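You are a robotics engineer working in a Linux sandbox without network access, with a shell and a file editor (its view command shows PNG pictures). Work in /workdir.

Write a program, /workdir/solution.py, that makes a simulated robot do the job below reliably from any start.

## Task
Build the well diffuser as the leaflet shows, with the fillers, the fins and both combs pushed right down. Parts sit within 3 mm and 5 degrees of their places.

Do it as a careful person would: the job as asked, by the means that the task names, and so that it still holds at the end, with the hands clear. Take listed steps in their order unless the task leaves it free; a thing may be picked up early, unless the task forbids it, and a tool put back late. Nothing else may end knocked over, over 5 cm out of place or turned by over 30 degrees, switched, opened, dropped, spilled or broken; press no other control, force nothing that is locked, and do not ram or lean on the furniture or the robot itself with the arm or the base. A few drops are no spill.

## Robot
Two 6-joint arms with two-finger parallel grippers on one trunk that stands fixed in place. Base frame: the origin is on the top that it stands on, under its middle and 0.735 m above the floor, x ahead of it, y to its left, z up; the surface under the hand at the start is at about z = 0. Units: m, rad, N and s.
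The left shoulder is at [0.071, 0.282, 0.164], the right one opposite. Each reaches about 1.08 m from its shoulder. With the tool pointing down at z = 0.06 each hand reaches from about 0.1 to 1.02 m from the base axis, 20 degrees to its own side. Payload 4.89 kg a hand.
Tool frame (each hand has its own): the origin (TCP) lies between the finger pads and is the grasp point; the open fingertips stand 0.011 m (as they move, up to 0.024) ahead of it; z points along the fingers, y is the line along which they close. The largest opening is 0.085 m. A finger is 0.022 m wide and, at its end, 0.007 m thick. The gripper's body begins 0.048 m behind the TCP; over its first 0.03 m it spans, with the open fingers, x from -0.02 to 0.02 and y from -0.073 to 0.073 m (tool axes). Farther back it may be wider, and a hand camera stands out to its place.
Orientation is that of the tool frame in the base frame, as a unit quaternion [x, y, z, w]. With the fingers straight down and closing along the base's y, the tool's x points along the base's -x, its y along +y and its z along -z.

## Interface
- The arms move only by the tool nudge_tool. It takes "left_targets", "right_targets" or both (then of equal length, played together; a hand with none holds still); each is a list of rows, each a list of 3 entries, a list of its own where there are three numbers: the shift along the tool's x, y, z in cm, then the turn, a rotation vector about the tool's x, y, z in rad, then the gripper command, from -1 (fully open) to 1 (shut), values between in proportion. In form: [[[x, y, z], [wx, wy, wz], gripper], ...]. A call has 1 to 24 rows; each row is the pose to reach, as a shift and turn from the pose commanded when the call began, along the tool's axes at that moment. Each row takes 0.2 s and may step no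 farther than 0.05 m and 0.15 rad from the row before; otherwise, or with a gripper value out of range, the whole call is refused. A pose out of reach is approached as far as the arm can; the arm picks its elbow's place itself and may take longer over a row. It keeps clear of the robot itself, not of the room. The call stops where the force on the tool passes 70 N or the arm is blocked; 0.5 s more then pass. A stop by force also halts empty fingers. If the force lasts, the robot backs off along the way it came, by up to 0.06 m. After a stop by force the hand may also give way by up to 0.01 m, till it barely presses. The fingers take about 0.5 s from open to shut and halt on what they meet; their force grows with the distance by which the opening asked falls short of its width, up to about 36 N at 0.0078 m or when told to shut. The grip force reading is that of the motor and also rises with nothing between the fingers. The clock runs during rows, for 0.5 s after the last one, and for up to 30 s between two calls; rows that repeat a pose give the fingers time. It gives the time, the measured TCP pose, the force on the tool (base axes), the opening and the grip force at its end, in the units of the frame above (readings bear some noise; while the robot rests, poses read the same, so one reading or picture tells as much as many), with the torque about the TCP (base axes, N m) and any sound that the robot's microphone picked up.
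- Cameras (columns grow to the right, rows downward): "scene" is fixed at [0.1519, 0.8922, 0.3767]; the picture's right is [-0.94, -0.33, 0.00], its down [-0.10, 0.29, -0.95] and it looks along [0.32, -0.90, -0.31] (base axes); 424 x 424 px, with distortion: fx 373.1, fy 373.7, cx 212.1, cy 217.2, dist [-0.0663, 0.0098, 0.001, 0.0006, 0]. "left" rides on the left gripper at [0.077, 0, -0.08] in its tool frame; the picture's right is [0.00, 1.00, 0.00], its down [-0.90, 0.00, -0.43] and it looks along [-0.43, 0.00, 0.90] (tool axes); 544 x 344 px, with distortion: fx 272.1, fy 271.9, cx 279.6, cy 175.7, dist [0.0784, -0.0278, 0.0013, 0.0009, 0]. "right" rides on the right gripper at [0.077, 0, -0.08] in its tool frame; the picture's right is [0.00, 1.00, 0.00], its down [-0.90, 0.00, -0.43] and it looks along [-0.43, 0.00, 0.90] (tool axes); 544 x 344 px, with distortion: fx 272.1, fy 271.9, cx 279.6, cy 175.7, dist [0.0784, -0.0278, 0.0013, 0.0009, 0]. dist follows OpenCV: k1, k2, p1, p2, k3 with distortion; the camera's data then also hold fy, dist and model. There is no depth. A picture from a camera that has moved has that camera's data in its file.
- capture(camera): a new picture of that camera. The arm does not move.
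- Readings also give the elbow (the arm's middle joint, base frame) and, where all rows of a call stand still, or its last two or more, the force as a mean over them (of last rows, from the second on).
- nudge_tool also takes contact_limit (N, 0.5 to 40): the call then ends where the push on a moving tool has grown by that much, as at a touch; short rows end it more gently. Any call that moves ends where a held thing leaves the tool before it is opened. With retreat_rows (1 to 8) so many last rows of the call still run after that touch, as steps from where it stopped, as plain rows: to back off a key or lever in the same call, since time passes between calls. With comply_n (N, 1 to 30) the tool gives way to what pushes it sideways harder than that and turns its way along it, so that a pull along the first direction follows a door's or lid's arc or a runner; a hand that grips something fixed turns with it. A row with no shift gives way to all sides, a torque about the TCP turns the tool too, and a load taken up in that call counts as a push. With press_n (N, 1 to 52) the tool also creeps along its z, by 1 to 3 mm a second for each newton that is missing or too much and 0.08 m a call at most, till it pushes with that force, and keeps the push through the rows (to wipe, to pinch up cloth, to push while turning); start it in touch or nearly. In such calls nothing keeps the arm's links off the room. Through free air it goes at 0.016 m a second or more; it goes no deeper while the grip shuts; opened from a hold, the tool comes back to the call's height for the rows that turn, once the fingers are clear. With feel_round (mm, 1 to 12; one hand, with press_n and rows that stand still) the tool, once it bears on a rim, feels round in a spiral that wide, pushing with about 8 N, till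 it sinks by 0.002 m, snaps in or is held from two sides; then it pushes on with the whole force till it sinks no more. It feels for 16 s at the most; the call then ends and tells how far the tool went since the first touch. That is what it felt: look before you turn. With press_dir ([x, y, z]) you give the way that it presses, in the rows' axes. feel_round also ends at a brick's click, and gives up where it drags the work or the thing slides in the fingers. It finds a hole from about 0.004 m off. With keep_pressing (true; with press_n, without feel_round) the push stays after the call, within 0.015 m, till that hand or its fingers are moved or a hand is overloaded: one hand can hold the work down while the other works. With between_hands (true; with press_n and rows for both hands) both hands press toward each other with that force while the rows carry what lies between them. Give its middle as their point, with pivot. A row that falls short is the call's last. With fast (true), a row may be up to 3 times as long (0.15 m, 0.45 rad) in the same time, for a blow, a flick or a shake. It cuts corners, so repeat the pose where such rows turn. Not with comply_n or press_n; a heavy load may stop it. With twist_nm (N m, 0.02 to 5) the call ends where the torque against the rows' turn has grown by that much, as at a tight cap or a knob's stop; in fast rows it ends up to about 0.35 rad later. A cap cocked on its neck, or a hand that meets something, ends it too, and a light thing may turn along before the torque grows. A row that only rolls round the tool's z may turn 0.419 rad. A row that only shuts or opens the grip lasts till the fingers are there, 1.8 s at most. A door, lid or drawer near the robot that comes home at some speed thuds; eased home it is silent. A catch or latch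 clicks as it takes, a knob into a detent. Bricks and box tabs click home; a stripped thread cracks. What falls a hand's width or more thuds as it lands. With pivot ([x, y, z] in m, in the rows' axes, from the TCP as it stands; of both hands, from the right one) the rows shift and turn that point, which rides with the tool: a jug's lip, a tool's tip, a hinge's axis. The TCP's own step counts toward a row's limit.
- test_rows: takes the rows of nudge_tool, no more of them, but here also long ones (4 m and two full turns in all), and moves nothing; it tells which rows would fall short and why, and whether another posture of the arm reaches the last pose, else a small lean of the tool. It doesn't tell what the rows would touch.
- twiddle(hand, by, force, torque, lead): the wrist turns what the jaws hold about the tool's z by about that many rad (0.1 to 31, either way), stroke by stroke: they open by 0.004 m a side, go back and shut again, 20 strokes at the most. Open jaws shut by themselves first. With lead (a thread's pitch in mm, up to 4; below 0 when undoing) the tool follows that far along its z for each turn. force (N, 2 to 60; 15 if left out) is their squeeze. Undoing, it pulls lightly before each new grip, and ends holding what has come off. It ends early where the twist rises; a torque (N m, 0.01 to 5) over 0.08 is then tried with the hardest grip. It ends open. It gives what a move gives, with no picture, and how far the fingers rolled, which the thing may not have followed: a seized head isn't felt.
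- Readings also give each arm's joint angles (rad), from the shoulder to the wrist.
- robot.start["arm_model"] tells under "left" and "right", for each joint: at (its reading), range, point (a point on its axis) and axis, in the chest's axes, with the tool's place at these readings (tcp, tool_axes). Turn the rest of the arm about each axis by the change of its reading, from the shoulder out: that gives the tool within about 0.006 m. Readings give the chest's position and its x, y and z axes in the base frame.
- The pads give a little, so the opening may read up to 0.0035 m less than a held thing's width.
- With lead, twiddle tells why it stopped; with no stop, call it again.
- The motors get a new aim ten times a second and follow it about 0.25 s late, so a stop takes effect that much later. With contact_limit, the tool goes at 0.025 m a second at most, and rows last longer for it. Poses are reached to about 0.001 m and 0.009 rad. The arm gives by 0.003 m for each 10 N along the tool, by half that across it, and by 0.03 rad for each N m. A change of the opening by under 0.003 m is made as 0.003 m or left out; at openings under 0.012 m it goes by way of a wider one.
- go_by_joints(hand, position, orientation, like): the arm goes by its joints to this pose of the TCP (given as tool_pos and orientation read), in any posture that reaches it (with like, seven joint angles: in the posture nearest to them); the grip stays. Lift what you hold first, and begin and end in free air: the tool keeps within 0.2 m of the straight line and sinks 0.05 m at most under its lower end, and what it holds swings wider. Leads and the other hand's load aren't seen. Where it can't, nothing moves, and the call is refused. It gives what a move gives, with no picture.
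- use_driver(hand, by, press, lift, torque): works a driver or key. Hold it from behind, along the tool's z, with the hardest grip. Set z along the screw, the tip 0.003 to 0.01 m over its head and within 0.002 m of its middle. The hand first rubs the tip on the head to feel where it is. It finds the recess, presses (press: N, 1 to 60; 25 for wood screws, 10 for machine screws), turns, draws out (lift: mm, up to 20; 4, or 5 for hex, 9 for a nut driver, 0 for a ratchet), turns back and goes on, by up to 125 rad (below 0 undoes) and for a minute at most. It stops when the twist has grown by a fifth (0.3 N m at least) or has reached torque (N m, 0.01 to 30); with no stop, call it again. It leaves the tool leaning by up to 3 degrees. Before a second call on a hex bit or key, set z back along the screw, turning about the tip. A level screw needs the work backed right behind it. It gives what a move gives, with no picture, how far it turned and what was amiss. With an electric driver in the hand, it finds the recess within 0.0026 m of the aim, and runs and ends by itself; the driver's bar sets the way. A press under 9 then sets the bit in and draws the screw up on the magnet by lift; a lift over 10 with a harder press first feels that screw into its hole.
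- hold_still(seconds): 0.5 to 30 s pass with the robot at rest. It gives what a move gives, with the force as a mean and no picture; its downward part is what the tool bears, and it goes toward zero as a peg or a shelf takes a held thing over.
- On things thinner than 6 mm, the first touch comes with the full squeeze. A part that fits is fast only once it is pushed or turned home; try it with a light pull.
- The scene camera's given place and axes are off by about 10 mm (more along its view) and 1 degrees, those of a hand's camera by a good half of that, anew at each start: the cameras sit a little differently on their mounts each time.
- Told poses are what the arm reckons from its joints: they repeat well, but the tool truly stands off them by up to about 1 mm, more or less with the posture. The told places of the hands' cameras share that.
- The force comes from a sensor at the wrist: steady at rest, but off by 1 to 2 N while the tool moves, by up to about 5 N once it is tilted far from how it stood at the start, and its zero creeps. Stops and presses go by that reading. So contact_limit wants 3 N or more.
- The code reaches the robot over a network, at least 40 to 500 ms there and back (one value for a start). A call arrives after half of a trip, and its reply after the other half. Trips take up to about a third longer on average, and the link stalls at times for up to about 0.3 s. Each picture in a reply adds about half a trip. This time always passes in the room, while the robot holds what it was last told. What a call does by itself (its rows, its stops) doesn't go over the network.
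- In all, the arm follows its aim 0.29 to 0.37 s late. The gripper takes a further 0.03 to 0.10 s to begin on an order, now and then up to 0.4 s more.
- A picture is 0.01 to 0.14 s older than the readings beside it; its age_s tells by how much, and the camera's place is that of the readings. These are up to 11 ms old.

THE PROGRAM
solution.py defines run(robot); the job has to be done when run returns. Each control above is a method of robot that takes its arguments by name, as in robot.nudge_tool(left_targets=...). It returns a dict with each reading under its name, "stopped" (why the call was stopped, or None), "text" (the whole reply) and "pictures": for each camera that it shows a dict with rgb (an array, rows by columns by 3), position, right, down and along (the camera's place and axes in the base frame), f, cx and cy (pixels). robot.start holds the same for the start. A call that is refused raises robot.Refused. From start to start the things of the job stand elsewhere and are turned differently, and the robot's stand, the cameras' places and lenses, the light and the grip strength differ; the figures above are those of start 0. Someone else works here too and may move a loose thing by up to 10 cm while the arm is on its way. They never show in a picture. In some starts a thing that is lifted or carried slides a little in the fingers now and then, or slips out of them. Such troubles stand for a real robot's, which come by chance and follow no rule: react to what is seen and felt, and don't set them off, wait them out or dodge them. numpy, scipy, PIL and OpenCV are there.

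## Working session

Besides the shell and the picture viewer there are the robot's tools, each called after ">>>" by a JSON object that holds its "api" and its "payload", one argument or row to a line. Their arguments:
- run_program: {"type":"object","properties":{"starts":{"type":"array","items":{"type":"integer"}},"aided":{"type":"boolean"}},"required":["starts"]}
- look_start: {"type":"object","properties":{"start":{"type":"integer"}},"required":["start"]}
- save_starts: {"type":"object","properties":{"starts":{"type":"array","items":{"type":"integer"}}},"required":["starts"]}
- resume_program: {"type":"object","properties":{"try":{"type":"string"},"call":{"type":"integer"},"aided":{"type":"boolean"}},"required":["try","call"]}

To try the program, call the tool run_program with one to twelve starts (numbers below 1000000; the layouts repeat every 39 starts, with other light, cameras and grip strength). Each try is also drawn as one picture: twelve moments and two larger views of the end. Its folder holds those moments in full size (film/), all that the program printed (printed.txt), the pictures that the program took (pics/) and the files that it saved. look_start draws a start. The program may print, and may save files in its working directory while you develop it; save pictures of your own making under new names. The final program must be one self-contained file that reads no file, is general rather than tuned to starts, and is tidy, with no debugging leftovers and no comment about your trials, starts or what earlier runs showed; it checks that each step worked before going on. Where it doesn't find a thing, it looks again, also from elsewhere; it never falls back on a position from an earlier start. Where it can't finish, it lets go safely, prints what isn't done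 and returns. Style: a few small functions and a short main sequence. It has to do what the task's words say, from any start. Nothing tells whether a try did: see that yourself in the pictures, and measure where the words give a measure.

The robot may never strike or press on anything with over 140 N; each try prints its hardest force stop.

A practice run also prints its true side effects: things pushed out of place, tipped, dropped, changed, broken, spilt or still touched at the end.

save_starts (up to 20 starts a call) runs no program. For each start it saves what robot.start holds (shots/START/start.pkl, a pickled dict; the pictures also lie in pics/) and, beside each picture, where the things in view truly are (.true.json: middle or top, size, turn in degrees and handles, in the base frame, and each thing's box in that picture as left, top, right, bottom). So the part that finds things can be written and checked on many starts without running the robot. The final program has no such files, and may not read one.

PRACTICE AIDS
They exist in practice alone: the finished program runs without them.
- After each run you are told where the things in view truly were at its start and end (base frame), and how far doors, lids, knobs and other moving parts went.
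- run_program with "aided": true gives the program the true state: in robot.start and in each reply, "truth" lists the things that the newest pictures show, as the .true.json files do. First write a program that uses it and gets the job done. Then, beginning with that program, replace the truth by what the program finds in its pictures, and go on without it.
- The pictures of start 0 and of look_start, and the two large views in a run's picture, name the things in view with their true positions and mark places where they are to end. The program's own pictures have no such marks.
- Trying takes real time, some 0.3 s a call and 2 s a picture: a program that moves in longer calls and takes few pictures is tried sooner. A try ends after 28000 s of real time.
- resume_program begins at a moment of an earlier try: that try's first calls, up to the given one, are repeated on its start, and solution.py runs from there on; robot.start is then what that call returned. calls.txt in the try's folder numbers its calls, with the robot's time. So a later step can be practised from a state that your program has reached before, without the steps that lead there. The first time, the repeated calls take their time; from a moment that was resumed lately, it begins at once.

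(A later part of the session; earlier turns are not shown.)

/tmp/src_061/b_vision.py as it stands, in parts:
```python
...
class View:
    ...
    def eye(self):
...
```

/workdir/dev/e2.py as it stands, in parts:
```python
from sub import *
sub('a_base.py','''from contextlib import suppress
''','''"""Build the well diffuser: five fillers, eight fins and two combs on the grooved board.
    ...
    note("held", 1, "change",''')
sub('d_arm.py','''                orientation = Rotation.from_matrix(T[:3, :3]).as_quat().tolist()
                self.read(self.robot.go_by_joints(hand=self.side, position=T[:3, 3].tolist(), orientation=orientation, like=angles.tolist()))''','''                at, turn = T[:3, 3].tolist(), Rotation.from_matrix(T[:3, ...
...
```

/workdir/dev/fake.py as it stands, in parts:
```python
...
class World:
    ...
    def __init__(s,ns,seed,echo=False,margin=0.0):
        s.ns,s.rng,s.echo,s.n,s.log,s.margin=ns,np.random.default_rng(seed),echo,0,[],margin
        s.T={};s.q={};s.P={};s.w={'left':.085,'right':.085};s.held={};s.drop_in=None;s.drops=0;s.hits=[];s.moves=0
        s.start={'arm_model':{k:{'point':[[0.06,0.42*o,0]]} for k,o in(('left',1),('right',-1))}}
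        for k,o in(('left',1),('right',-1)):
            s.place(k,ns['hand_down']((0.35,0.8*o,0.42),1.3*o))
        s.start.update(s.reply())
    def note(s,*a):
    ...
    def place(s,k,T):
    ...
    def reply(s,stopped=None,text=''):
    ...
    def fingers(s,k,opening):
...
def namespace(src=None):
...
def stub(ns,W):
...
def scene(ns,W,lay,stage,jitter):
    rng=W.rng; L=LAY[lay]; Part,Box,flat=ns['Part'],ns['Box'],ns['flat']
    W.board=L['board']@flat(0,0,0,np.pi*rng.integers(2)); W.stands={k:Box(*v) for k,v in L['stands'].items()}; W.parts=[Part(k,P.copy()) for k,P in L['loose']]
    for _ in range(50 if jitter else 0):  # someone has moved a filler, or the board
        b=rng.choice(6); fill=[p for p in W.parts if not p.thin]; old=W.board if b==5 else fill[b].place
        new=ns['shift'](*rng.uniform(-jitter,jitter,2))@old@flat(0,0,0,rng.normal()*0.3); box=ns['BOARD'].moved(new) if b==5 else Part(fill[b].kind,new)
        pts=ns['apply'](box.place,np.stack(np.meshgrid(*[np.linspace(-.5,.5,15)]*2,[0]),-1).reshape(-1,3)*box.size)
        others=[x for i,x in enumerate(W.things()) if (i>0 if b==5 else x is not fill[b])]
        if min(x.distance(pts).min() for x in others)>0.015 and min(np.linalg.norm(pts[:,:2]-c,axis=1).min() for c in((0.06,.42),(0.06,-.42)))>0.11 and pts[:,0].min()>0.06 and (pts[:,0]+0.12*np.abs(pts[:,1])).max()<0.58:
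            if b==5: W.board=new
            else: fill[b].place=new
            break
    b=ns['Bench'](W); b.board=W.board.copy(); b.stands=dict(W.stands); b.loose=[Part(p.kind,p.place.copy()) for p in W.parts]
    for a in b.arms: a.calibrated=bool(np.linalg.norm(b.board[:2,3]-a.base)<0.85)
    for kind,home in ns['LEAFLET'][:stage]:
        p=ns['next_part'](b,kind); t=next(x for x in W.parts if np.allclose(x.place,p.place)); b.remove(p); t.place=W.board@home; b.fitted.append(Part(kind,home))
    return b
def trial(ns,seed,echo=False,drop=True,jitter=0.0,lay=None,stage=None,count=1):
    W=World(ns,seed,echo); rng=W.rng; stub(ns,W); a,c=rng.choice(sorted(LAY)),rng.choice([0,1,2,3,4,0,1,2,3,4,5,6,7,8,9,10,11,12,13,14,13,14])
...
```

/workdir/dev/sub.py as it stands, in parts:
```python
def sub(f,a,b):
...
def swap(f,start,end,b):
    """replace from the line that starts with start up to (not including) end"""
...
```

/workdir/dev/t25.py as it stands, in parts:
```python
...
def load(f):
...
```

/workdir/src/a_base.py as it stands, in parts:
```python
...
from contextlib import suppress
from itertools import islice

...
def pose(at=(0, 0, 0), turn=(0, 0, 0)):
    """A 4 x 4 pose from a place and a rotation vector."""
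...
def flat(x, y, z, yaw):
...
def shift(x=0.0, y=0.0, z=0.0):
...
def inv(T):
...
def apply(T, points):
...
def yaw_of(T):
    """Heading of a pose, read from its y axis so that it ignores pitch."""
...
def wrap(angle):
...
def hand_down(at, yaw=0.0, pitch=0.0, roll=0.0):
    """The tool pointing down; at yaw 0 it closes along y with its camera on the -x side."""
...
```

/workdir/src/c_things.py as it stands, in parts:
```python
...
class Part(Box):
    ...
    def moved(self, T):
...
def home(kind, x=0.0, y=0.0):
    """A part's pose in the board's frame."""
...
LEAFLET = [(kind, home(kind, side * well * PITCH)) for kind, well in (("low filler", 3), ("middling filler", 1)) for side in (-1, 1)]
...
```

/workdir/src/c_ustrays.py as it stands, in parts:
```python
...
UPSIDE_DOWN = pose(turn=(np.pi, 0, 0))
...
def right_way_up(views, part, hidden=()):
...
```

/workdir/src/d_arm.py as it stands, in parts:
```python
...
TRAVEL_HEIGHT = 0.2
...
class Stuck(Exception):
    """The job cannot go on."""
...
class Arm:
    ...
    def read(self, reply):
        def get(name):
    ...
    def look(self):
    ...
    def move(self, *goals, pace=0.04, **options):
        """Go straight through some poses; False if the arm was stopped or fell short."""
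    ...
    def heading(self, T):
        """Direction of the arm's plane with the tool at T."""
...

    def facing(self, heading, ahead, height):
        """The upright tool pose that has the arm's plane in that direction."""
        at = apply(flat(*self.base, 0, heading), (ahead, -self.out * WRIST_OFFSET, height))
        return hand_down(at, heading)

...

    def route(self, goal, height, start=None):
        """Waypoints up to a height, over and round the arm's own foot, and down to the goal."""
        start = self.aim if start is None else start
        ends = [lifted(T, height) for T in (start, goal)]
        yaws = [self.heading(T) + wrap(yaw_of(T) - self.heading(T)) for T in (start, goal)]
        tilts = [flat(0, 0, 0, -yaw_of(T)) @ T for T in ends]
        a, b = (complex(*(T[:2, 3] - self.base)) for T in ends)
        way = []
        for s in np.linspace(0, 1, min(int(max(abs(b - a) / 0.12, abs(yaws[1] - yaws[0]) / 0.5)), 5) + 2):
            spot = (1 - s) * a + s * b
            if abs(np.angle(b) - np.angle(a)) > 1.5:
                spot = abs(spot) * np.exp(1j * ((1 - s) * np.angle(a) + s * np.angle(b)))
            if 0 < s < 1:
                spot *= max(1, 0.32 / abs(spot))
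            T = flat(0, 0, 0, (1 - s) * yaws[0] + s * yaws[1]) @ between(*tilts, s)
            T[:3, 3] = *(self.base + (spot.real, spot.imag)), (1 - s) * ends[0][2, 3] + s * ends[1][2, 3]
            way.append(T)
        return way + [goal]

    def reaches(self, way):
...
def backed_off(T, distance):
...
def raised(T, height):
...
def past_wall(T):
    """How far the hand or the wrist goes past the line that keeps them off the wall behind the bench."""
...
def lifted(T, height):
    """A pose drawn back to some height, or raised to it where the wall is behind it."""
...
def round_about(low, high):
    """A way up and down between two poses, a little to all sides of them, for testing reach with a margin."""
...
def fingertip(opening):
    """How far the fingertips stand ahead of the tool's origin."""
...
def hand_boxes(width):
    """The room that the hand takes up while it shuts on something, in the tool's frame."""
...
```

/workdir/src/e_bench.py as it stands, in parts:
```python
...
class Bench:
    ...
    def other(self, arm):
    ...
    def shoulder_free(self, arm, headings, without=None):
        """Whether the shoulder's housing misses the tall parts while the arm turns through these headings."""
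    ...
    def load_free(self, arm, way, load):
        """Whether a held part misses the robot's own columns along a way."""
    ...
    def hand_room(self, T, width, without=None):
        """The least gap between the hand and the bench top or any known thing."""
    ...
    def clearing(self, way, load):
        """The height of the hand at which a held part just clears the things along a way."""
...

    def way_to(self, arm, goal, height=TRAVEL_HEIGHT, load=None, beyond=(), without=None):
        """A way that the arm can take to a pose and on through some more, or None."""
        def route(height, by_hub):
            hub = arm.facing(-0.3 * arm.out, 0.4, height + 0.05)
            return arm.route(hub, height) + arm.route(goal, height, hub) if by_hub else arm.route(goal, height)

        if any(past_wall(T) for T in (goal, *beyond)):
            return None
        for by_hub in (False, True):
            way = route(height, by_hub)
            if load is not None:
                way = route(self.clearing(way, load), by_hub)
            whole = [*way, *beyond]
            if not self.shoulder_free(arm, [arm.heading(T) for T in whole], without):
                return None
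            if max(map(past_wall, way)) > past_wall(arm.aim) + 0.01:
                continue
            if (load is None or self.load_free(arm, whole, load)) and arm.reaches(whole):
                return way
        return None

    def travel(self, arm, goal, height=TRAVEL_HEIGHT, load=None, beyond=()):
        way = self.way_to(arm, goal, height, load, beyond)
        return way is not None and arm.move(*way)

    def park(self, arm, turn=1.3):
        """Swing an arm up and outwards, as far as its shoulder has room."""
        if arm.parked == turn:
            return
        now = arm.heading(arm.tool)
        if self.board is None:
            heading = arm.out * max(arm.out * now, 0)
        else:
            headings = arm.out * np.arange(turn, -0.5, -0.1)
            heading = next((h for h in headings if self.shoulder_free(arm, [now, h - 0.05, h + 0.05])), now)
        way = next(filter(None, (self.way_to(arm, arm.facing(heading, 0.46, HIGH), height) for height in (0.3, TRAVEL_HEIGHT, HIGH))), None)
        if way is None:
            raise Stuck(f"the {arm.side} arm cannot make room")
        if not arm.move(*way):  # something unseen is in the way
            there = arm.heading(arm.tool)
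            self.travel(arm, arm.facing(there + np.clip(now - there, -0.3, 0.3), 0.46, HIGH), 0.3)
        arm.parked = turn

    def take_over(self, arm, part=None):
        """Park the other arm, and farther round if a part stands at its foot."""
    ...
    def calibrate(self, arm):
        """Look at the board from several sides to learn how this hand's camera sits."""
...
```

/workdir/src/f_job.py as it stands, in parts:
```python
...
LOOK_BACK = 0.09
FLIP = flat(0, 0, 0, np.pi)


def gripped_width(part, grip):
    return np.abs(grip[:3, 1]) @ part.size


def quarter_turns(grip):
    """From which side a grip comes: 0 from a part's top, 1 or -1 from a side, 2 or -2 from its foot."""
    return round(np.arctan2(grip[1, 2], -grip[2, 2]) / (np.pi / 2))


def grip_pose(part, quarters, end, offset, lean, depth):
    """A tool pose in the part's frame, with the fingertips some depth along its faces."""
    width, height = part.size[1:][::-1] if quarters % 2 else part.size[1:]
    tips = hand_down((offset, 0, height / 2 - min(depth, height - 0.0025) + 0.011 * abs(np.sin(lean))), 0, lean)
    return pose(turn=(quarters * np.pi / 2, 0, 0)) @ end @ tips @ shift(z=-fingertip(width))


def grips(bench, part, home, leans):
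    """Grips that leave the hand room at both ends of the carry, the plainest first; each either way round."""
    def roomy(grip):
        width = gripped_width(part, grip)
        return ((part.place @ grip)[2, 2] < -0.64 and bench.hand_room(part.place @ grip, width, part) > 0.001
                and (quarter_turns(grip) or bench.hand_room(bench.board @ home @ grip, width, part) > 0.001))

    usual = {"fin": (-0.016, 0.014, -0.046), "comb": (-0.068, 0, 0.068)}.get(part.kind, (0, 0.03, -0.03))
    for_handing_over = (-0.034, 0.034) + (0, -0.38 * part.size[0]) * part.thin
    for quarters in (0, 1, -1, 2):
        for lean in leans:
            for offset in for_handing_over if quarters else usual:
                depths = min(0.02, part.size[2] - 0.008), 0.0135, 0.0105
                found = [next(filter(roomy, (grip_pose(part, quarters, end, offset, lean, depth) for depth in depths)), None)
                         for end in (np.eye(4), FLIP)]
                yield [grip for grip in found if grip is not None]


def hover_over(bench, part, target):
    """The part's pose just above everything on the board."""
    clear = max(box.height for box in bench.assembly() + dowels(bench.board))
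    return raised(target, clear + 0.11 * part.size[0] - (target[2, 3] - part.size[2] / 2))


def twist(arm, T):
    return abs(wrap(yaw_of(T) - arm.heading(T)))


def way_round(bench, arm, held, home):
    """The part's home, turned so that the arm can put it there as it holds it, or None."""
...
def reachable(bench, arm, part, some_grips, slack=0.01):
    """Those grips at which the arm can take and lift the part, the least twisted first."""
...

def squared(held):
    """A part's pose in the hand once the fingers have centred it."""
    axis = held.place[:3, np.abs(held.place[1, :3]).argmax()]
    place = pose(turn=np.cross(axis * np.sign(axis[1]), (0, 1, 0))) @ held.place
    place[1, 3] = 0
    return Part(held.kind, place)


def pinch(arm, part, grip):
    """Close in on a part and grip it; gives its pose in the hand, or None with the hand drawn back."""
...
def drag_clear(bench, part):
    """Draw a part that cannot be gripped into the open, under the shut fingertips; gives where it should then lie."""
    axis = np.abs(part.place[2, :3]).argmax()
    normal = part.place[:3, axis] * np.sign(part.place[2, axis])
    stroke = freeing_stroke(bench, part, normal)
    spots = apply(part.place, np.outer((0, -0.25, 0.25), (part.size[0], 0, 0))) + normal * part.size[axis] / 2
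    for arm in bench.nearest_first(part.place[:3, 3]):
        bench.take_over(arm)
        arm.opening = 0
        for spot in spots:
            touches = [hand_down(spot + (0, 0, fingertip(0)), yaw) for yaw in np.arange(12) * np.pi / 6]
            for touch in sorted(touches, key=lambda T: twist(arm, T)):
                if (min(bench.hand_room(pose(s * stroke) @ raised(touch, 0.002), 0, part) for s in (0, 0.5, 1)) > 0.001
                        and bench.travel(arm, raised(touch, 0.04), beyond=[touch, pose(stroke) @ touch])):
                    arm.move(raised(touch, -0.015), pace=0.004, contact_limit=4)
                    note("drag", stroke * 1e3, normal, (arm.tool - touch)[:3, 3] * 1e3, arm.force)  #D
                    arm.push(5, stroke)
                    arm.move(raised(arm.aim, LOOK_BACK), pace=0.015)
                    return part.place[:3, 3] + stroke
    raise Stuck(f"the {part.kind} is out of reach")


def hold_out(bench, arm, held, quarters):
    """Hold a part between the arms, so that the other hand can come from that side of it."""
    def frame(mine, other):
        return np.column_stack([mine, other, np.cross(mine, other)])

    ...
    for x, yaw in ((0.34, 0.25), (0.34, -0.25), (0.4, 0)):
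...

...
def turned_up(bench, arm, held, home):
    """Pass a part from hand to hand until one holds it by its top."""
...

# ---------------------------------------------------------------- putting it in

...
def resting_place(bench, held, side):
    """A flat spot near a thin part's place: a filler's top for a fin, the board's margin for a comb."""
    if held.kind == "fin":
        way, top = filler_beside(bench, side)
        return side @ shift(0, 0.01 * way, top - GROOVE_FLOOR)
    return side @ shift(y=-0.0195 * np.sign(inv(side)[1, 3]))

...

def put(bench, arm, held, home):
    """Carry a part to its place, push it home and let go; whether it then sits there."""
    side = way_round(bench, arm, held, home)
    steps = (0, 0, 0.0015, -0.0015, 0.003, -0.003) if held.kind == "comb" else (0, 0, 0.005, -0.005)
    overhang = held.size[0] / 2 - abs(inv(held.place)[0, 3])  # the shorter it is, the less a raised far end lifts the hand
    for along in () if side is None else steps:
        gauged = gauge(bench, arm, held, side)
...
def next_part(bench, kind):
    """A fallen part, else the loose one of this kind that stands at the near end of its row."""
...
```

```bash
cd /workdir/dev; export OMP_NUM_THREADS=1 OPENBLAS_NUM_THREADS=1; time python3 fake.py 1000 60 drop=False,lay=23,stage=12,count=3,jitter=0.004; time python3 fake.py 2000 110 drop=False,stage=0,count=15,jitter=0.07
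```

```text
failed 0 of 60 calls [118. 118. 118.]
failed 16 of 110 calls [406. 437. 454.]
8 the fin is out of reach 2009/35/0 2020/1/0 2030/2/0 2033/35/0 2048/35/0 2053/1/0 2062/35/0 2066/35/0
4 a fallen filler was not found 2041/19/0 2051/19/0 2056/19/0 2090/19/0
4 the filler is out of reach 2043/15/0 2044/17/0 2059/15/0 2101/15/0
real	1m11.343s
user	2m19.216s
sys	0m0.139s

real	4m50.446s
user	9m28.413s
sys	0m0.186s
```

```bash
cd /workdir/dev; export OMP_NUM_THREADS=1; cat > f2.py <<'EOF'
from fake import *
ns=namespace(); globals().update({k:v for k,v in ns.items() if k[0]!='_'})
for seed in (0,1,2,3):
    W=World(ns,seed); stub(ns,W); b=scene(ns,W,23,13,0); arm=b.arms[1]; kind,home=LEAFLET[13]; part=next_part(b,kind)
    print('board',b.board[:2,3],yaw_of(b.board),'home',(b.board@home)[:2,3],'comb',part.place[:2,3])
    for end in (np.eye(4),FLIP):
      for off in (-0.068,0,0.068):
        grip=grip_pose(part,0,end,off,0,0.02); T=part.place@grip; held=Part(kind,inv(grip))
        for a in b.arms: b.park(a)
        side=way_round(b,arm,held,home); up=raised(T,0.025)
        if side is None: print(T[:2,3],'%.2f'%yaw_of(T),'no side'); continue
        ok=list(reachable(b,arm,part,[grip])); W.place('right',up); arm.read(W.reply()); arm.aim=up; arm.parked=None
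        side=way_round(b,arm,held,home)
        if side is not None:
            hover=hover_over(b,held,b.board@resting_place(b,held,side))@grip
            way=arm.route(hover,0.2)
            print(T[:2,3],'%.2f'%yaw_of(T),len(ok),'hover',hover[:2,3],'%.2f'%yaw_of(hover),b.way_to(arm,hover,load=held) is not None,b.load_free(arm,way,held),max(map(past_wall,way)))
        W.place('right',hand_down((0.35,-0.8,0.42),-1.3)); arm.read(W.reply()); arm.aim=arm.tool
EOF
python3 f2.py | head -16
```

```text
board [0.266 0.122] -2.8964074779491993 home [0.253 0.174] comb [ 0.291 -0.332]
[ 0.355 -0.353] 2.83 0 hover [0.314 0.21 ] -2.90 False False 0
[ 0.291 -0.332] 2.83 0 hover [0.248 0.193] 0.25 True True 0
[ 0.226 -0.311] 2.83 0 hover [0.314 0.21 ] 0.25 True True 0
[ 0.291 -0.332] -0.31 1 hover [0.248 0.193] 0.25 True True 0
[ 0.355 -0.353] -0.31 0 hover [0.314 0.21 ] 0.25 False False 0
board [0.266 0.122] 0.24518517564059414 home [0.279 0.069] comb [ 0.291 -0.332]
[ 0.355 -0.353] 2.83 0 hover [0.35  0.067] -2.90 False False 0
[ 0.291 -0.332] 2.83 0 hover [0.284 0.05 ] 0.25 True True 0
[ 0.226 -0.311] 2.83 0 hover [0.35  0.067] 0.25 True True 0
[ 0.291 -0.332] -0.31 1 hover [0.284 0.05 ] 0.25 True True 0
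[ 0.355 -0.353] -0.31 0 hover [0.35  0.067] 0.25 False False 0
board [0.266 0.122] -2.8964074779491993 home [0.253 0.174] comb [ 0.291 -0.332]
[ 0.355 -0.353] 2.83 0 hover [0.314 0.21 ] -2.90 False False 0
[ 0.291 -0.332] 2.83 0 hover [0.248 0.193] 0.25 True True 0
[ 0.226 -0.311] 2.83 0 hover [0.314 0.21 ] 0.25 True True 0
```

```bash
cd /workdir/dev; export OMP_NUM_THREADS=1; cat > f3.py <<'EOF'
from fake import *
ns=namespace(); globals().update({k:v for k,v in ns.items() if k[0]!='_'})
for seed in (2009,2020,2030):
    W=trial(ns,seed,drop=False,stage=0,count=15,jitter=0.07); b=W.bench; k=len(b.fitted); kind,home=LEAFLET[k]; part=next_part(b,kind)
    print(seed,W.lay,W.why,k,'board',b.board[:2,3],yaw_of(b.board),'home',(b.board@home)[:2,3],'part',part.place[:2,3],yaw_of(part.place),'headings',[a.heading(a.tool) for a in b.arms]); print(*W.log[-4:],sep='\n')
    print('left shoulder free',[round(h,1) for h in np.arange(-1.5,2.5,0.1) if b.shoulder_free(b.arms[0],[h])])
    arm=b.arms[0]
    for leans in ((0,),(0.25,),(0.5,),(0.75,),(-0.25,)):
      for ew in grips(b,part,home,leans):
        for g in ew:
            if quarter_turns(g): continue
            T=part.place@g; held=Part(kind,inv(g)); print(leans,'%.3f'%g[0,3],'h %.2f'%arm.heading(T),len(list(reachable(b,arm,part,[g]))),[('%.2f'%arm.heading(b.board@s@g),b.load_free(arm,[b.board@s@g]*2,held)) for s in (home,home@FLIP)],way_round(b,arm,held,home) is not None,end=' | ')
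    print()
EOF
python3 f3.py | cut -c1-1500
```

```text
2009 35 the fin is out of reach 6 board [0.207 0.04 ] 1.5051344219924896 home [ 0.202 -0.045] part [0.22  0.283] 2.635447170511438 headings [np.float64(1.2030597895348605), np.float64(-1.299999999999998)]
[108]   test right row 14 of 23 other arm
[109]   test right row 7 of 16 other arm
[110]   test right row 13 of 22 other arm
[112] == fin right at [0.206 0.259 0.045] grip 0 [-0.046  0.     0.041] 1.22e-16
left shoulder free [np.float64(-1.5), np.float64(-1.4), np.float64(-1.3), np.float64(-1.2), np.float64(-1.1), np.float64(-1.0), np.float64(-0.9), np.float64(-0.8), np.float64(-0.7), np.float64(-0.6), np.float64(-0.5), np.float64(-0.4), np.float64(-0.3), np.float64(-0.2), np.float64(-0.1), np.float64(0.0), np.float64(0.1), np.float64(0.2), np.float64(0.3), np.float64(0.4), np.float64(0.5), np.float64(1.2), np.float64(1.7), np.float64(1.8), np.float64(1.9), np.float64(2.0), np.float64(2.1), np.float64(2.2), np.float64(2.3), np.float64(2.4)]
(0,) -0.016 h -0.06 0 [('-0.97', True), ('-1.02', True)] False | (0,) 0.016 h 0.03 0 [('-1.02', True), ('-0.97', True)] False | (0,) 0.014 h 0.03 0 [('-1.02', True), ('-0.97', True)] False | (0,) -0.014 h -0.06 0 [('-0.97', True), ('-1.02', True)] False | (0,) -0.046 h -0.12 0 [('-0.92', True), ('-1.08', True)] False | (0,) 0.046 h 0.18 0 [('-1.08', True), ('-0.92', True)] False | (0.25,) -0.010 h 0.20 0 [('-1.08', True), ('-0.91', True)] False | (0.25,) 0.010 h -0.13 0 [('-0.91', True), ('-1.08', True)] False | (0.25,) 0.020 h 0.74 0 [('-1.14', True), ('-0.87', True)] False | (0.25,) -0.020 h -0.17 0 [('-0.87', True), ('-1.14', True)] False | (0.25,) -0.040 h 0.05 0 [('-1.03', True), ('-0.96', True)] False | (0.25,) 0.040 h -0.07 0 [('-0.96', True), ('-1.03', True)] False | (0.5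,) -0.005 h 0.65 0 [('-1.21', True), ('-0.83', True)] False | (0.5,) 0.005 h -0.21 0 [('-0.83', True), ('-1.21', True)] False | (0.5,) 0.025 h 0.49 0 [('-1.27', True), ('-0.79', True)] False | (0.5,) -0.025 h -0.23 0 [('-0.79', True), ('-1.27', True)] False | (0.5,) -0.035 h 0.74 0 [('-1.15', True), ('-0.87', True)] False | (0.5,) 0.035 h -0.17 0 [('-0.87', True), ('-1.15', True)] False | (0.75,) 0.000 h 0.27 0 [('-1.32', True), ('-0.76', True)] False | (0.75,) -0.000 h -0.25 0 [('-0.76', True), ('-1.32', True)] False | (0.75,) 0.030 h -0.25 0 [('-1.39', True), ('-0.73', True)] False | (0.75,) -0.030 h -0.27 0 [('-0.73', True), ('-1.39', True)] False | (0.75,) -0.030 h 0.53 0 [('-1.26', True), ('-0.80
2020 1 the fin is out of reach 5 board [0.352 0.079] -1.3808943845372972 home [0.329 0.196] part [0.25  0.313] 2.705260340591211 headings [np.float64(1.2030597895348605), np.float64(-1.3000000000000018)]
[90]   test left row 7 of 15 body fl-up
[91]   test left row 13 of 21 body fl-up
[96]   test left row 8 of 15 body el-col
[97]   test left row 17 of 24 body el-col
left shoulder free [np.float64(-1.5), np.float64(-1.4), np.float64(-1.3), np.float64(-1.2), np.float64(-1.1), np.float64(-1.0), np.float64(-0.9), np.float64(-0.8), np.float64(-0.7), np.float64(-0.6), np.float64(-0.5), np.float64(-0.4), np.float64(-0.3), np.float64(-0.2), np.float64(-0.1), np.float64(0.0), np.float64(0.1), np.float64(0.2), np.float64(0.3), np.float64(0.4), np.float64(0.5), np.float64(0.6), np.float64(0.7), np.float64(0.8), np.float64(1.2), np.float64(1.6), np.float64(1.7), np.float64(1.8), np.float64(1.9), np.float64(2.0), np.float64(2.1), np.float64(2.2), np.float64(2.3), np.float64(2.4)]
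(0,) -0.016 h 0.10 1 [('-0.33', True), ('-0.28', True)] False | (0,) 0.016 h 0.20 0 [('-0.28', True), ('-0.33', True)] False | (0,) 0.014 h 0.20 0 [('-0.28', True), ('-0.32', True)] False | (0,) -0.014 h 0.11 1 [('-0.32', True), ('-0.28', True)] False | (0,) -0.046 h 0.03 1 [('-0.38', True), ('-0.24', True)] False | (0,) 0.046 h 0.35 0 [('-0.24', True), ('-0.38', True)] False | (0.25,) -0.010 h 0.38 0 [('-0.24', True), ('-0.38', True)] False | (0.25,) 0.010 h 0.02 1 [('-0.38', True), ('-0.24', True)] False | (0.25,) 0.020 h 0.75 0 [('-0.20', True), ('-0.44', True)] False | (0.25,) -0.020 h -0.03 1 [('-0.44', True), ('-0.20', True)] False | (0.25,) -0.040 h 0.22 0 [('-0.27', True), ('-0.33', True)] False | (0.25,) 0.040 h 0.09 1 [('-0.33', True), ('-0.27', True)] False | (0.5,) -0.005 h 0.97 0 [('-0.17', True), ('-0.52', True)] False | (0.5,) 0.005 h -0.07 1 [('-0.52', True), ('-0.17', True)] False | (0.5,) 0.025 h 0.91 0 [('-0.15', True), ('-0.60', True)] False | (0.5,) -0.025 h -0.10 1 [('-0.60', True), ('-0.15', True)] False | (0.5,) -0.035 h 0.79 0 [('-0.20', True), ('-0.45', True)] False | (0.5,) 0.035 h -0.03 1 [('-0.45', True), ('-0.20', True)] False | (0.75,) 0.000 h 0.82 0 [('-0.13', True), ('-0.67', True)] False | (0.75,) -0.000 h -0.12 1 [('-0.67', True), ('-0.13', True)] False | (0.75,) 0.030 h 0.48 0 [('-0.11', True), ('-0.77', True)] False | (0.75,) -0.030 h -0.15 1 [('-0.77', True), ('-0.11', True)] False | (0.75,) -0.030 h 0.93 0 [('-0.16', True), ('-0.58', Tru
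2030 2 the fin is out of reach 6 board [0.249 0.113] 0.011971855829682692 home [0.164 0.112] part [0.194 0.299] 2.722713633111154 headings [np.float64(1.2030597895348605), np.float64(-1.3000000000000005)]
[147]   test right row 14 of 23 other arm
[149] == fin right at [0.182 0.274 0.045] grip 0 [-0.052  0.     0.043] 0.247
[174]   test right row 2 of 3 body w3-mast
[175]   test right row 10 of 11 body w3-mast
left shoulder free [np.float64(-1.5), np.float64(-1.4), np.float64(-1.3), np.float64(-1.2), np.float64(-1.1), np.float64(-1.0), np.float64(-0.9), np.float64(-0.8), np.float64(-0.7), np.float64(-0.6), np.float64(-0.5), np.float64(-0.4), np.float64(-0.3), np.float64(-0.2), np.float64(-0.1), np.float64(0.0), np.float64(0.1), np.float64(0.2), np.float64(0.3), np.float64(0.4), np.float64(1.2), np.float64(2.2), np.float64(2.3), np.float64(2.4)]
(0,) -0.016 h 0.05 0 [('-0.85', True), ('-0.78', True)] False | (0,) 0.016 h 0.18 0 [('-0.78', True), ('-0.85', True)] False | (0,) 0.014 h 0.17 0 [('-0.79', True), ('-0.85', True)] False | (0,) -0.014 h 0.05 0 [('-0.85', True), ('-0.79', True)] False | (0,) -0.046 h -0.03 0 [('-0.91', True), ('-0.70', True)] False | (0,) 0.046 h 0.51 0 [('-0.70', True), ('-0.91', True)] False | (0.25,) -0.010 h 0.72 0 [('-0.69', True), ('-0.92', True)] False | (0.25,) 0.010 h -0.04 0 [('-0.92', True), ('-0.69', True)] False | (0.25,) 0.020 h 0.60 0 [('-0.58', True), ('-0.97', True)] False | (0.25,) -0.020 h -0.09 0 [('-0.97', True), ('-0.58', True)] False | (0.25,) -0.040 h 0.21 0 [('-0.77', True), ('-0.86', True)] False | (0.25,) 0.040 h 0.03 0 [('-0.86', True), ('-0.77', True)] False | (0.5,) -0.005 h 0.40 0 [('-0.44', True), ('-1.01', True)] False | (0.5,) 0.005 h -0.13 0 [('-1.01', True), ('-0.44', True)] False | (0.5,) 0.025 h 0.07 0 [('-0.27',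 True), ('-1.04', True)] False | (0.5,) -0.025 h -0.16 0 [('-1.04', True), ('-0.27', True)] False | (0.5,) -0.035 h 0.59 0 [('-0.58', True), ('-0.97', True)] False | (0.5,) 0.035 h -0.09 0 [('-0.97', True), ('-0.58', True)] False | (0.75,) 0.000 h -0.31 0 [('-0.09', True), ('-1.07', True)] False | (0.75,) -0.000 h -0.18 0 [('-1.07', True), ('-0.09', True)] False | (0.75,) 0.030 h -0.82 0 [('0.24', True), ('-1.10', True)] False | (0.75,) -0.030 h -0.20 0 [('-1.10', True), ('0.24', True)] False | (0.75,) -0.030 h 0.15 0 [('-0.31', True), ('-1.04', T
```

```bash
cd /workdir/dev; export OMP_NUM_THREADS=1; python3 - <<'EOF'
s=open('fake.py').read()
s=s.replace("s.place(k,ns['hand_down']((0.35,0.8*o,0.42),1.3*o))","s.place(k,ns['hand_down']((0.5,0.286*o,0.42),0))")
s=s.replace("    for kind,home in ns['LEAFLET'][:stage]:\n        p=ns['next_part']","    for kind,home in ns['LEAFLET'][:stage]:\n        p=ns['next_part']").replace("b.fitted.append(Part(kind,home))\n    return b","b.fitted.append(Part(kind,home))\n    for a in b.arms: b.park(a)\n    return b")
open('fake.py','w').write(s)
EOF
cat > f4.py <<'EOF'
from fake import *
import sys
ns=namespace(); word=sys.argv[2]; opts=eval('dict(%s)'%(sys.argv[3] if len(sys.argv)>3 else ''))
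for seed in sys.argv[1].split(','):
    W=trial(ns,int(seed),**opts); L=[l for l in W.log if ' test ' not in l]
    for i,l in enumerate(L):
        if word in l: print(seed,W.lay,W.stage,W.why,'|',L[i-1][:90],'|',l[:90]); break
EOF
python3 f4.py 106,166,176,198,203,220,267,316,124,703 HIT; python3 f4.py 106,113,125,133,139,147,176,196,201 SHORT
python3 - <<'EOF'
import glob,re,numpy as np,json
D=[]
for f in sorted(glob.glob('/workdir/runs/0[4-7]*/notes.txt')):
    t=open(f).read()
    if 'INJECTED' in t: continue
    for m in re.finditer(r'DROPPED ([a-z ]+) \[([^\]]*)\](?:(?!DROPPED).)*?\] stray ([\d.]+) \[([^\]]*)\] \[([^\]]*)\]',t,re.S):
        a,b,u=(np.array(m.group(k).split(),float) for k in (2,4,5)); D.append((m.group(1).split()[-1],np.linalg.norm((a-b)[:2]),a[2],u[2]))
for k in ('filler','fin','comb'):
    d=np.array([x[1:] for x in D if x[0]==k]); print(k,len(d),'dist',np.percentile(d[:,0],[50,90,100]).round(3),'upright',(d[:,2]>0.9).sum())
for n in (240,255,258,262,265,268,273,278,281,285,288,291,294,299):
    try: j=json.load(open(f'/workdir/runs/073_start175/pics/{n}_right.json')); p,a=np.array(j['position']),np.array(j['along']); print(n,p.round(2),(p-a*p[2]/a[2]).round(2)[:2],end='; ')
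    except Exception: pass
EOF
```

```text
106 20 14 None | [39] == comb right at [ 0.329 -0.377  0.029] grip -1 [-0.034  0.017  0.   ] 1.22e-16 | [44] HIT hand right box [ 0.307 -0.403  0.037]
166 36 10 None | [38] == fin left at [0.326 0.347 0.028] grip -1 [0.034 0.015 0.   ] -1.22e-16 | [43] HIT hand left box [0.293 0.343 0.034]
176 8 14 None | [41] == comb right at [ 0.359 -0.417  0.029] grip -1 [-0.034  0.017  0.   ] 1.22e-16 | [47] HIT hand right box [ 0.357 -0.383  0.037]
198 15 12 None | [44] == fin left at [0.342 0.242 0.028] grip -1 [0.034 0.015 0.   ] -1.22e-16 | [49] HIT hand left box [0.309 0.238 0.034]
203 12 12 None | [38] == fin left at [0.36  0.188 0.028] grip -1 [0.034 0.015 0.   ] -1.22e-16 | [43] HIT hand left box [0.361 0.222 0.034]
220 31 14 None | [39] == comb right at [ 0.356 -0.338  0.029] grip -1 [0.034 0.017 0.   ] -1.22e-16 | [45] HIT hand right box [ 0.361 -0.304  0.037]
267 21 7 None | [38] == fin left at [0.41  0.207 0.028] grip 1 [ 0.034 -0.015 -0.   ] -1.22e-16 | [43] HIT hand left box [0.397 0.239 0.034]
316 0 14 None | [38] == comb right at [ 0.395 -0.402  0.029] grip -1 [0.034 0.017 0.   ] -1.22e-16 | [43] HIT hand right box [ 0.371 -0.378  0.037]
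124 34 12 None | [40] == fin left at [0.229 0.101 0.084] grip 1 [-0.034 -0.015  0.   ] 1.22e-16 | [45] HIT hand left fin [0.201 0.12  0.09 ]
703 37 5 None | [37] == fin left at [0.108 0.038 0.044] grip 1 [ 0.034 -0.015 -0.   ] -1.22e-16 | [42] HIT hand left low filler [0.099 0.071 0.05 ]
106 20 14 None | [44] HIT hand right box [ 0.307 -0.403  0.037] | [57]   MOVE SHORT right joint 6 [ 0.377 -0.006  0.265]
113 10 1 None | [45] stray 1 [ 0.252 -0.321  0.012] [0. 0. 1.] | [100]   MOVE SHORT right body el-col [ 0.277 -0.322  0.037]
125 17 13 None | [40] == comb right at [ 0.284 -0.262  0.003] grip 1 [ 0.034 -0.017 -0.   ] -1.22e-16 | [60]   MOVE SHORT right joint 6 [ 0.377 -0.007  0.266]
133 19 14 a comb does not go in | [38] == comb right at [ 0.171 -0.687  0.003] grip -1 [-0.034  0.017  0.   ] 1.22e-16 | [57]   MOVE SHORT right joint 6 [ 0.377 -0.007  0.266]
139 16 4 None | [38] == high filler left at [0.387 0.139 0.078] grip 2 [ 0.034  0.    -0.027] -1.22e-16 | [72]   MOVE SHORT right joint 6 [ 0.312 -0.029  0.271]
147 2 14 None | [40] == comb right at [ 0.28  -0.149  0.003] grip 1 [ 0.034 -0.017 -0.   ] -1.22e-16 | [57]   MOVE SHORT right joint 6 [ 0.377 -0.007  0.266]
176 8 14 None | [47] HIT hand right box [ 0.357 -0.383  0.037] | [60]   MOVE SHORT right joint 6 [ 0.377 -0.006  0.265]
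196 9 14 None | [57] == comb right at [ 0.297 -0.545  0.003] grip -1 [-0.034  0.017  0.   ] 1.22e-16 | [77]   MOVE SHORT right joint 6 [ 0.377 -0.006  0.265]
201 11 14 None | [42] == comb right at [ 0.326 -0.389  0.003] grip 1 [ 0.034 -0.017 -0.   ] -1.22e-16 | [62]   MOVE SHORT right joint 6 [ 0.377 -0.006  0.265]
filler 17 dist [0.021 0.049 0.098] upright 12
fin 20 dist [0.019 0.058 0.093] upright 16
comb 5 dist [0.062 0.082 0.082] upright 4
255 [ 0.33 -0.02  0.27] [0.31 0.01]; 258 [ 0.23 -0.06  0.25] [0.31 0.07]; 262 [ 0.33 -0.01  0.27] [ 0.37 -0.03]; 265 [ 0.26 -0.04  0.28] [0.38 0.01]; 268 [0.2  0.06 0.27] [ 0.4  -0.05]; 273 [ 0.45 -0.1   0.27] [0.27 0.03]; 278 [0.33 0.13 0.33] [0.3  0.17]; 281 [0.25 0.13 0.27] [0.21 0.14]; 285 [0.18 0.04 0.25] [0.19 0.19]; 288 [0.24 0.13 0.27] [0.28 0.14]; 291 [0.2  0.07 0.28] [0.28 0.18]; 294 [0.1  0.13 0.27] [0.32 0.14]; 299 [0.39 0.12 0.27] [0.17 0.14]; 
```

```bash
cd /workdir; cp -r src dev/src_v1; cat dev/sub.py; sed -n 1,215p src/f_job.py | grep -n '#D'; sed -n 372,412p src/f_job.py
```

```text
def sub(f,a,b):
    f='/workdir/src/'+f if '/' not in f else f
    s=open(f).read(); assert s.count(a)==1,(f,a,s.count(a)); open(f,'w').write(s.replace(a,b))
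def swap(f,start,end,b):
    """replace from the line that starts with start up to (not including) end"""
    f='/workdir/src/'+f
    s=open(f).read(); assert s.count(start)==1,(start,s.count(start)); i=s.index(start); j=s.index(end,i+len(start)) if end else len(s)
    open(f,'w').write(s[:i]+b+s[j:])
103:    note("  pinch", there, (inv(goal) @ arm.tool)[:3, 3] * 1e3, arm.force)  #D
152:                    note("drag", stroke * 1e3, normal, (arm.tool - touch)[:3, 3] * 1e3, arm.force)  #D
def at_home(part, place):
    """Whether a part that was found after a mishap sits in its place after all."""
    off = inv(place) @ part.place
    return np.all(np.abs(off[:3, 3]) < (0.002, 0.0035, 0.0012)) and min(abs(off[0, 0]), off[2, 2]) > 0.9965


def install(bench, kind, home):
    """Bring a part of this kind to its place, starting anew after a mishap."""
    misses = 0
    for _ in range(12):
        part = next_part(bench, kind)
        if at_home(part, bench.board @ home):
            bench.remove(part)
            return
        choices = list(islice(plans(bench, part, home), misses + 1))
        if (not choices or misses > 3) and (part is bench.stray or not part.thin):
            near, misses = drag_clear(bench, part), 0
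            bench.remove(part)
            bench.find_stray(kind, near, [part.place])
            continue
        if not choices:
            raise Stuck(f"the {kind} is out of reach")
        arm, grip = choices[-1]
        note("==", kind, arm.side, "at", part.place[:3, 3], "grip", quarter_turns(grip), grip[:3, 3], grip[0, 2])  #D
        try:
            held = take(bench, arm, part, grip)
            misses = 0 if held else misses + 1
            if held:
                arm, held = turned_up(bench, arm, held, home)
                if put(bench, arm, held, home):
                    return
            elif part is not bench.stray and misses < 3 and bench.search(kind, part.place[:3, 3]):
                continue
        except Dropped as dropped:
            arm = dropped.args[0]
            note("DROPPED", kind, arm.tool[:3, 3])  #D
            arm.move(raised(arm.aim, 0.05))
        bench.remove(part)
        bench.find_stray(kind, (part.place if misses else arm.tool)[:3, 3], [part.place, bench.board @ home])
    raise Stuck(f"a {kind} could not be put in")
```

```bash
cd /workdir/dev; cat > e_tmp.py <<'EOF'
from sub import *
# ---- arm
sub('d_arm.py','''    def facing(self, heading, ahead, height):''','''    def twist(self, T):
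        """How far the wrist's last joint is from its middle with the tool at T."""
        link = np.cross(T[:3, 2], flat(0, 0, 0, self.heading(T))[:3, 1])
        return np.arctan2(-T[:3, 1] @ link, -T[:3, 0] @ link)

    def facing(self, heading, ahead, height):''')
sub('d_arm.py','''    def route(self, goal, height, start=None):
        """Waypoints up to a height, over and round the arm's own foot, and down to the goal."""
        start = self.aim if start is None else start
        ends = [lifted(T, height) for T in (start, goal)]
        yaws = [self.heading(T) + wrap(yaw_of(T) - self.heading(T)) for T in (start, goal)]
''','''    def route(self, start, goal, height, radius):
        """Waypoints up to a height, over and round the arm's own foot, and down to the goal."""
        ends = [lifted(T, height) for T in (start, goal)]
        yaws = [self.heading(T) + self.twist(T) for T in (start, goal)]
        yaws = [yaw + wrap(yaw_of(T) - yaw) for yaw, T in zip(yaws, ends)]
''')
sub('d_arm.py','spot *= max(1, 0.32 / abs(spot))','spot *= max(1, radius / abs(spot))')
# ---- bench
swap('e_bench.py','    def way_to(','    def travel(','''    def ways(self, arm, start, goal, height=TRAVEL_HEIGHT, load=None):
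        """Ways between two poses that keep off the wall and keep a held part clear: direct, by a hub, or swinging wide."""
        def route(height, by_hub, radius):
            stops = [start, arm.facing(-0.3 * arm.out, 0.4, height + 0.05), goal] if by_hub else [start, goal]
            return [T for leg in zip(stops, stops[1:]) for T in arm.route(*leg, height, radius)]

        for shape in ((False, 0.32), (True, 0.32), (False, 0.43)):
            way = route(height, *shape)
            if load is not None:
                way = route(self.clearing(way, load), *shape)
            if max(map(past_wall, way)) <= past_wall(start) + 0.01 and (load is None or self.load_free(arm, way, load)):
                yield way

    def way_to(self, arm, goal, height=TRAVEL_HEIGHT, load=None, beyond=(), without=None):
        """A way that the arm can take to a pose and on through some more, or None."""
        if any(past_wall(T) for T in (goal, *beyond)):
            return None
        for way in self.ways(arm, arm.aim, goal, height, load):
            whole = [*way, *beyond]
            if not self.shoulder_free(arm, [arm.heading(T) for T in whole], without):
                return None
            if arm.reaches(whole):
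                return way
        return None

''')
sub('e_bench.py','''        if self.board is None:
            raise Stuck("the board was not found")
''','''        if self.board is None:
            raise Stuck("the board was not found")
        for arm in self.arms:
            self.calibrate(arm)
''')
# ---- job
swap('f_job.py','FLIP = flat(0, 0, 0, np.pi)','def hover_over(','''FLIP = flat(0, 0, 0, np.pi)
TOP, FOOT = np.eye(4), UPSIDE_DOWN  # the sides from which a hand may come, as turns of the part's z axis
FLANKS = [pose(turn=(k * np.pi / 2, 0, 0)) for k in (1, -1)]
ENDS = [pose(turn=(0, k * np.pi / 2, 0)) for k in (1, -1)]


def gripped_width(part, grip):
    return np.abs(grip[:3, 1]) @ part.size


def from_top(grip):
    return grip[2, 2] < -0.5


def grip_pose(part, side, offset, lean, depth):
    """A tool pose in the part's frame, with the fingertips some depth along its faces."""
    _, width, height = part.size @ np.abs(side[:3, :3])
    tips = hand_down((offset, 0, height / 2 - min(depth, height - 0.0025) + 0.011 * abs(np.sin(lean))), 0, lean)
    return side @ tips @ shift(z=-fingertip(width))


def grips(bench, part, home, sides, leans):
    """Grips that leave the hand room at both ends of the carry, the plainest first; each either way round."""
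    def roomy(grip):
        width = gripped_width(part, grip)
        return ((part.place @ grip)[2, 2] < -0.64 and bench.hand_room(part.place @ grip, width, part) > 0.001
                and (not from_top(grip) or bench.hand_room(bench.board @ home @ grip, width, part) > 0.001))

    usual = {"fin": (-0.016, 0.014, -0.046), "comb": (-0.068, 0, 0.068)}.get(part.kind, (0, 0.03, -0.03))
    for_handing_over = (-0.034, 0.034) + (0, -0.38 * part.size[0]) * part.thin
    depths = min(0.02, part.size[2] - 0.008), 0.0135, 0.0105
    for side in sides:
        endwise = abs(side[0, 2]) > 0.5
        for lean, offset in [(0, 0)] if endwise else product(leans, usual if side is TOP else for_handing_over):
            found = [next(filter(roomy, (grip_pose(part, turned, offset, lean, depth) for depth in depths)), None)
                     for turned in (side, side @ FLIP)]
            yield [grip for grip in found if grip is not None]


''')
swap('f_job.py','def twist(arm, T):','def squared(','''def least_twisted(arm, place, poses):
    return sorted(poses, key=lambda T: abs(arm.twist(place @ T)))


def way_round(bench, arm, held, home, start):
    """The part's home, turned so that the arm can bring it there from some pose as it holds it, or None."""
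    grip = inv(held.place)
    for side in sorted((home, home @ FLIP), key=lambda side: abs(arm.twist(bench.board @ side @ grip))):
        goal, first = bench.board @ side @ grip, bench.board @ resting_place(bench, held, side)
        hover = hover_over(bench, held, first) @ grip
        beyond = [raised(first @ grip, LOOK_BACK), first @ grip, *round_about(goal, raised(goal, LOOK_BACK))]
        if (bench.load_free(arm, beyond, held) and any(bench.ways(arm, start, hover, load=held))
                and bench.way_to(arm, hover, beyond=beyond)):
            return side
    return None


def workable(bench, arm, part, grip, home):
    """Whether the arm can take and lift a part by this grip and, if that is at its top, bring it home."""
    goal, held = part.place @ grip, Part(part.kind, inv(grip))
    return (bench.load_free(arm, [goal, lifted(goal, TRAVEL_HEIGHT)], held)
            and bench.way_to(arm, backed_off(goal, LOOK_BACK), beyond=round_about(goal, raised(goal, 0.07)), without=part)
            and (not from_top(grip) or way_round(bench, arm, held, home, raised(goal, 0.025)) is not None))


def plans(bench, part, home):
    """Arms and grips that can bring a part home: upright if that can be done, else leaning."""
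    arms = sorted(bench.arms, key=lambda arm: max(np.linalg.norm(arm.base - T[:2, 3]) for T in (part.place, bench.board))
                  + np.linalg.norm(arm.base - part.place[:2, 3]))
    for arm, leans in [(arms[0], (0, 0.25, 0.5)), (arms[1], (0, 0.25)), (arms[0], (0.75, -0.25)), (arms[1], (0.5, -0.25))]:
        if np.linalg.norm(arm.base - part.place[:2, 3]) < 1 and bench.calibrate(arm):
            bench.take_over(arm, part)
            for either_way in grips(bench, part, home, [TOP, *FLANKS, FOOT, *ENDS], leans):
                for grip in least_twisted(arm, part.place, either_way):
                    arm.opening = gripped_width(part, grip) + 0.01
                    if workable(bench, arm, part, grip, home):
                        yield arm, grip


''')
sub('f_job.py','''            touches = [hand_down(spot + (0, 0, fingertip(0)), yaw) for yaw in np.arange(12) * np.pi / 6]
            for touch in sorted(touches, key=lambda T: twist(arm, T)):
''','''            touches = [hand_down(spot + (0, 0, fingertip(0)), yaw) for yaw in np.arange(12) * np.pi / 6]
            for touch in least_twisted(arm, np.eye(4), touches):
''')
swap('f_job.py','def hold_out(','# ---------------------------------------------------------------- putting it in','''def hold_outs(bench, arm, held, side):
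    """Hold a part between the arms in one pose after another, with some side of it turned to the other hand."""
    turn = Rotation.align_vectors([(0, arm.out, 1), (0, -arm.out, 1)], [-held.place[2, :3], side[:3, 2]], (1, 10))[0]
    for x, yaw in product((0.34, 0.4), (0.25, -0.25, 0.55, -0.55)):
        goal = flat(x, 0, 0.25, yaw) @ pose(turn=turn.as_rotvec()) @ inv(held.place)
        bench.take_over(arm)
        if bench.travel(arm, goal, load=held, beyond=[backed_off(goal, LOOK_BACK + 0.04)]):
            yield held.moved(arm.tool)


def meetings(bench, giver, held, home, sides):
    """Bring the other hand before a held part, at one grip after another that is clear of the giver's."""
    taker, given = bench.other(giver), inv(held.place)
    for side in (side for side in sides if abs(side[:3, 2] @ given[:3, 2]) < 0.7):
        for part in hold_outs(bench, giver, held, side):
            for either_way in grips(bench, part, home, [side], (0,)):
                for grip in least_twisted(taker, part.place, either_way):
                    goal, taker.opening = part.place @ grip, gripped_width(part, grip) + 0.024
                    if (abs(apply(grip - given, (0, 0, 0.015))[0]) > 0.044
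                            and bench.travel(taker, backed_off(goal, LOOK_BACK), beyond=round_about(goal, backed_off(goal, 0.02)))):
                        yield part, grip


def hand_over(bench, giver, held, home, sides):
    """Pass a part to the other hand, which takes it from the first of these sides that it can."""
    taker = bench.other(giver)
    for part, grip in islice(meetings(bench, giver, held, home, sides), 4):
        note("NB", "meeting", giver.side, -grip[:3, 2], grip[:3, 3])  #D
        hand = [box.moved(giver.tool) for box in hand_boxes(giver.width)]
        if from_top(grip) and not part.thin and right_way_up([taker.look()], part, hand) is not part:
            return giver, Part(held.kind, held.place @ UPSIDE_DOWN)
        taken = pinch(taker, part, grip)
        giver.move(giver.aim)
        if taken:
            giver.fingers(giver.width + 0.01)
            for arm in (giver, taker):
                arm.move(backed_off(arm.aim, LOOK_BACK), pace=0.015)
            bench.take_over(taker)
            return taker, taken
    raise Stuck(f"the {held.kind} cannot be handed over")


def made_ready(bench, arm, held, home):
    """Pass a part from hand to hand until one has it by its top and can put it in; gives arm, hold and place."""
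    unable = None
    for _ in range(7):
        if from_top(inv(held.place)):
            side, unable = way_round(bench, arm, held, home, arm.aim), arm
            if side is not None:
                return arm, held, side
        taker = bench.other(arm)
        arm, held = hand_over(bench, arm, held, home, [TOP] * (taker.calibrated and taker is not unable) + FLANKS + ENDS)
    raise Stuck(f"the {held.kind} cannot be brought to the board")


''')
sub('f_job.py','''    """A flat spot near a thin part's place: a filler's top for a fin, the board's margin for a comb."""
''','''    """Where a part is first set down: a fin on a filler's top, a comb on the board's margin, a filler in its place."""
''')
sub('f_job.py','''    return side @ shift(y=-0.0195 * np.sign(inv(side)[1, 3]))''','''    return side @ shift(y=-0.0195 * held.thin * np.sign(inv(side)[1, 3]))''')
sub('f_job.py','''def put(bench, arm, held, home):
    """Carry a part to its place, push it home and let go; whether it then sits there."""
    side = way_round(bench, arm, held, home)
''','''def put(bench, arm, held, side):
    """Carry a part to its place, push it home and let go; whether it then sits there."""
''')
sub('f_job.py','for along in () if side is None else steps:','for along in steps:')
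sub('f_job.py','"grip", quarter_turns(grip), grip[:3, 3], grip[0, 2])','"grip", -grip[:3, 2], grip[:3, 3])')
sub('f_job.py','''                arm, held = turned_up(bench, arm, held, home)
                if put(bench, arm, held, home):''','''                arm, held, side = made_ready(bench, arm, held, home)
                if put(bench, arm, held, side):''')
sub('a_base.py','from itertools import islice','from itertools import islice, product')
EOF
python3 e_tmp.py; rm e_tmp.py; grep -n "quarter_turns\|reachable(\|twist(arm\|\.route(" ../src/*.py; export OMP_NUM_THREADS=1 OPENBLAS_NUM_THREADS=1; time python3 fake.py 100 500
```

```text
../src/e_bench.py:79:            return [T for leg in zip(stops, stops[1:]) for T in arm.route(*leg, height, radius)]
failed 11 of 500 calls [ 81.   113.05 317.  ]
23 HIT hand box 106 166 176 198 203 220 267 316 327 353
3 the left arm cannot make room 123/0/10 480/30/11 487/22/6
2 (move short) 113 589
2 a fallen filler was not found 127/19/1 490/19/1
2 the right arm cannot make room 195/10/0 519/25/3
2 a fallen fin was not found 307/37/8 565/25/5
1 HIT hand fin 124
1 a fallen comb was not found 206/20/13
1 the filler is out of reach 222/15/3
real	5m46.264s
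user	11m15.732s
sys	0m0.288s
```

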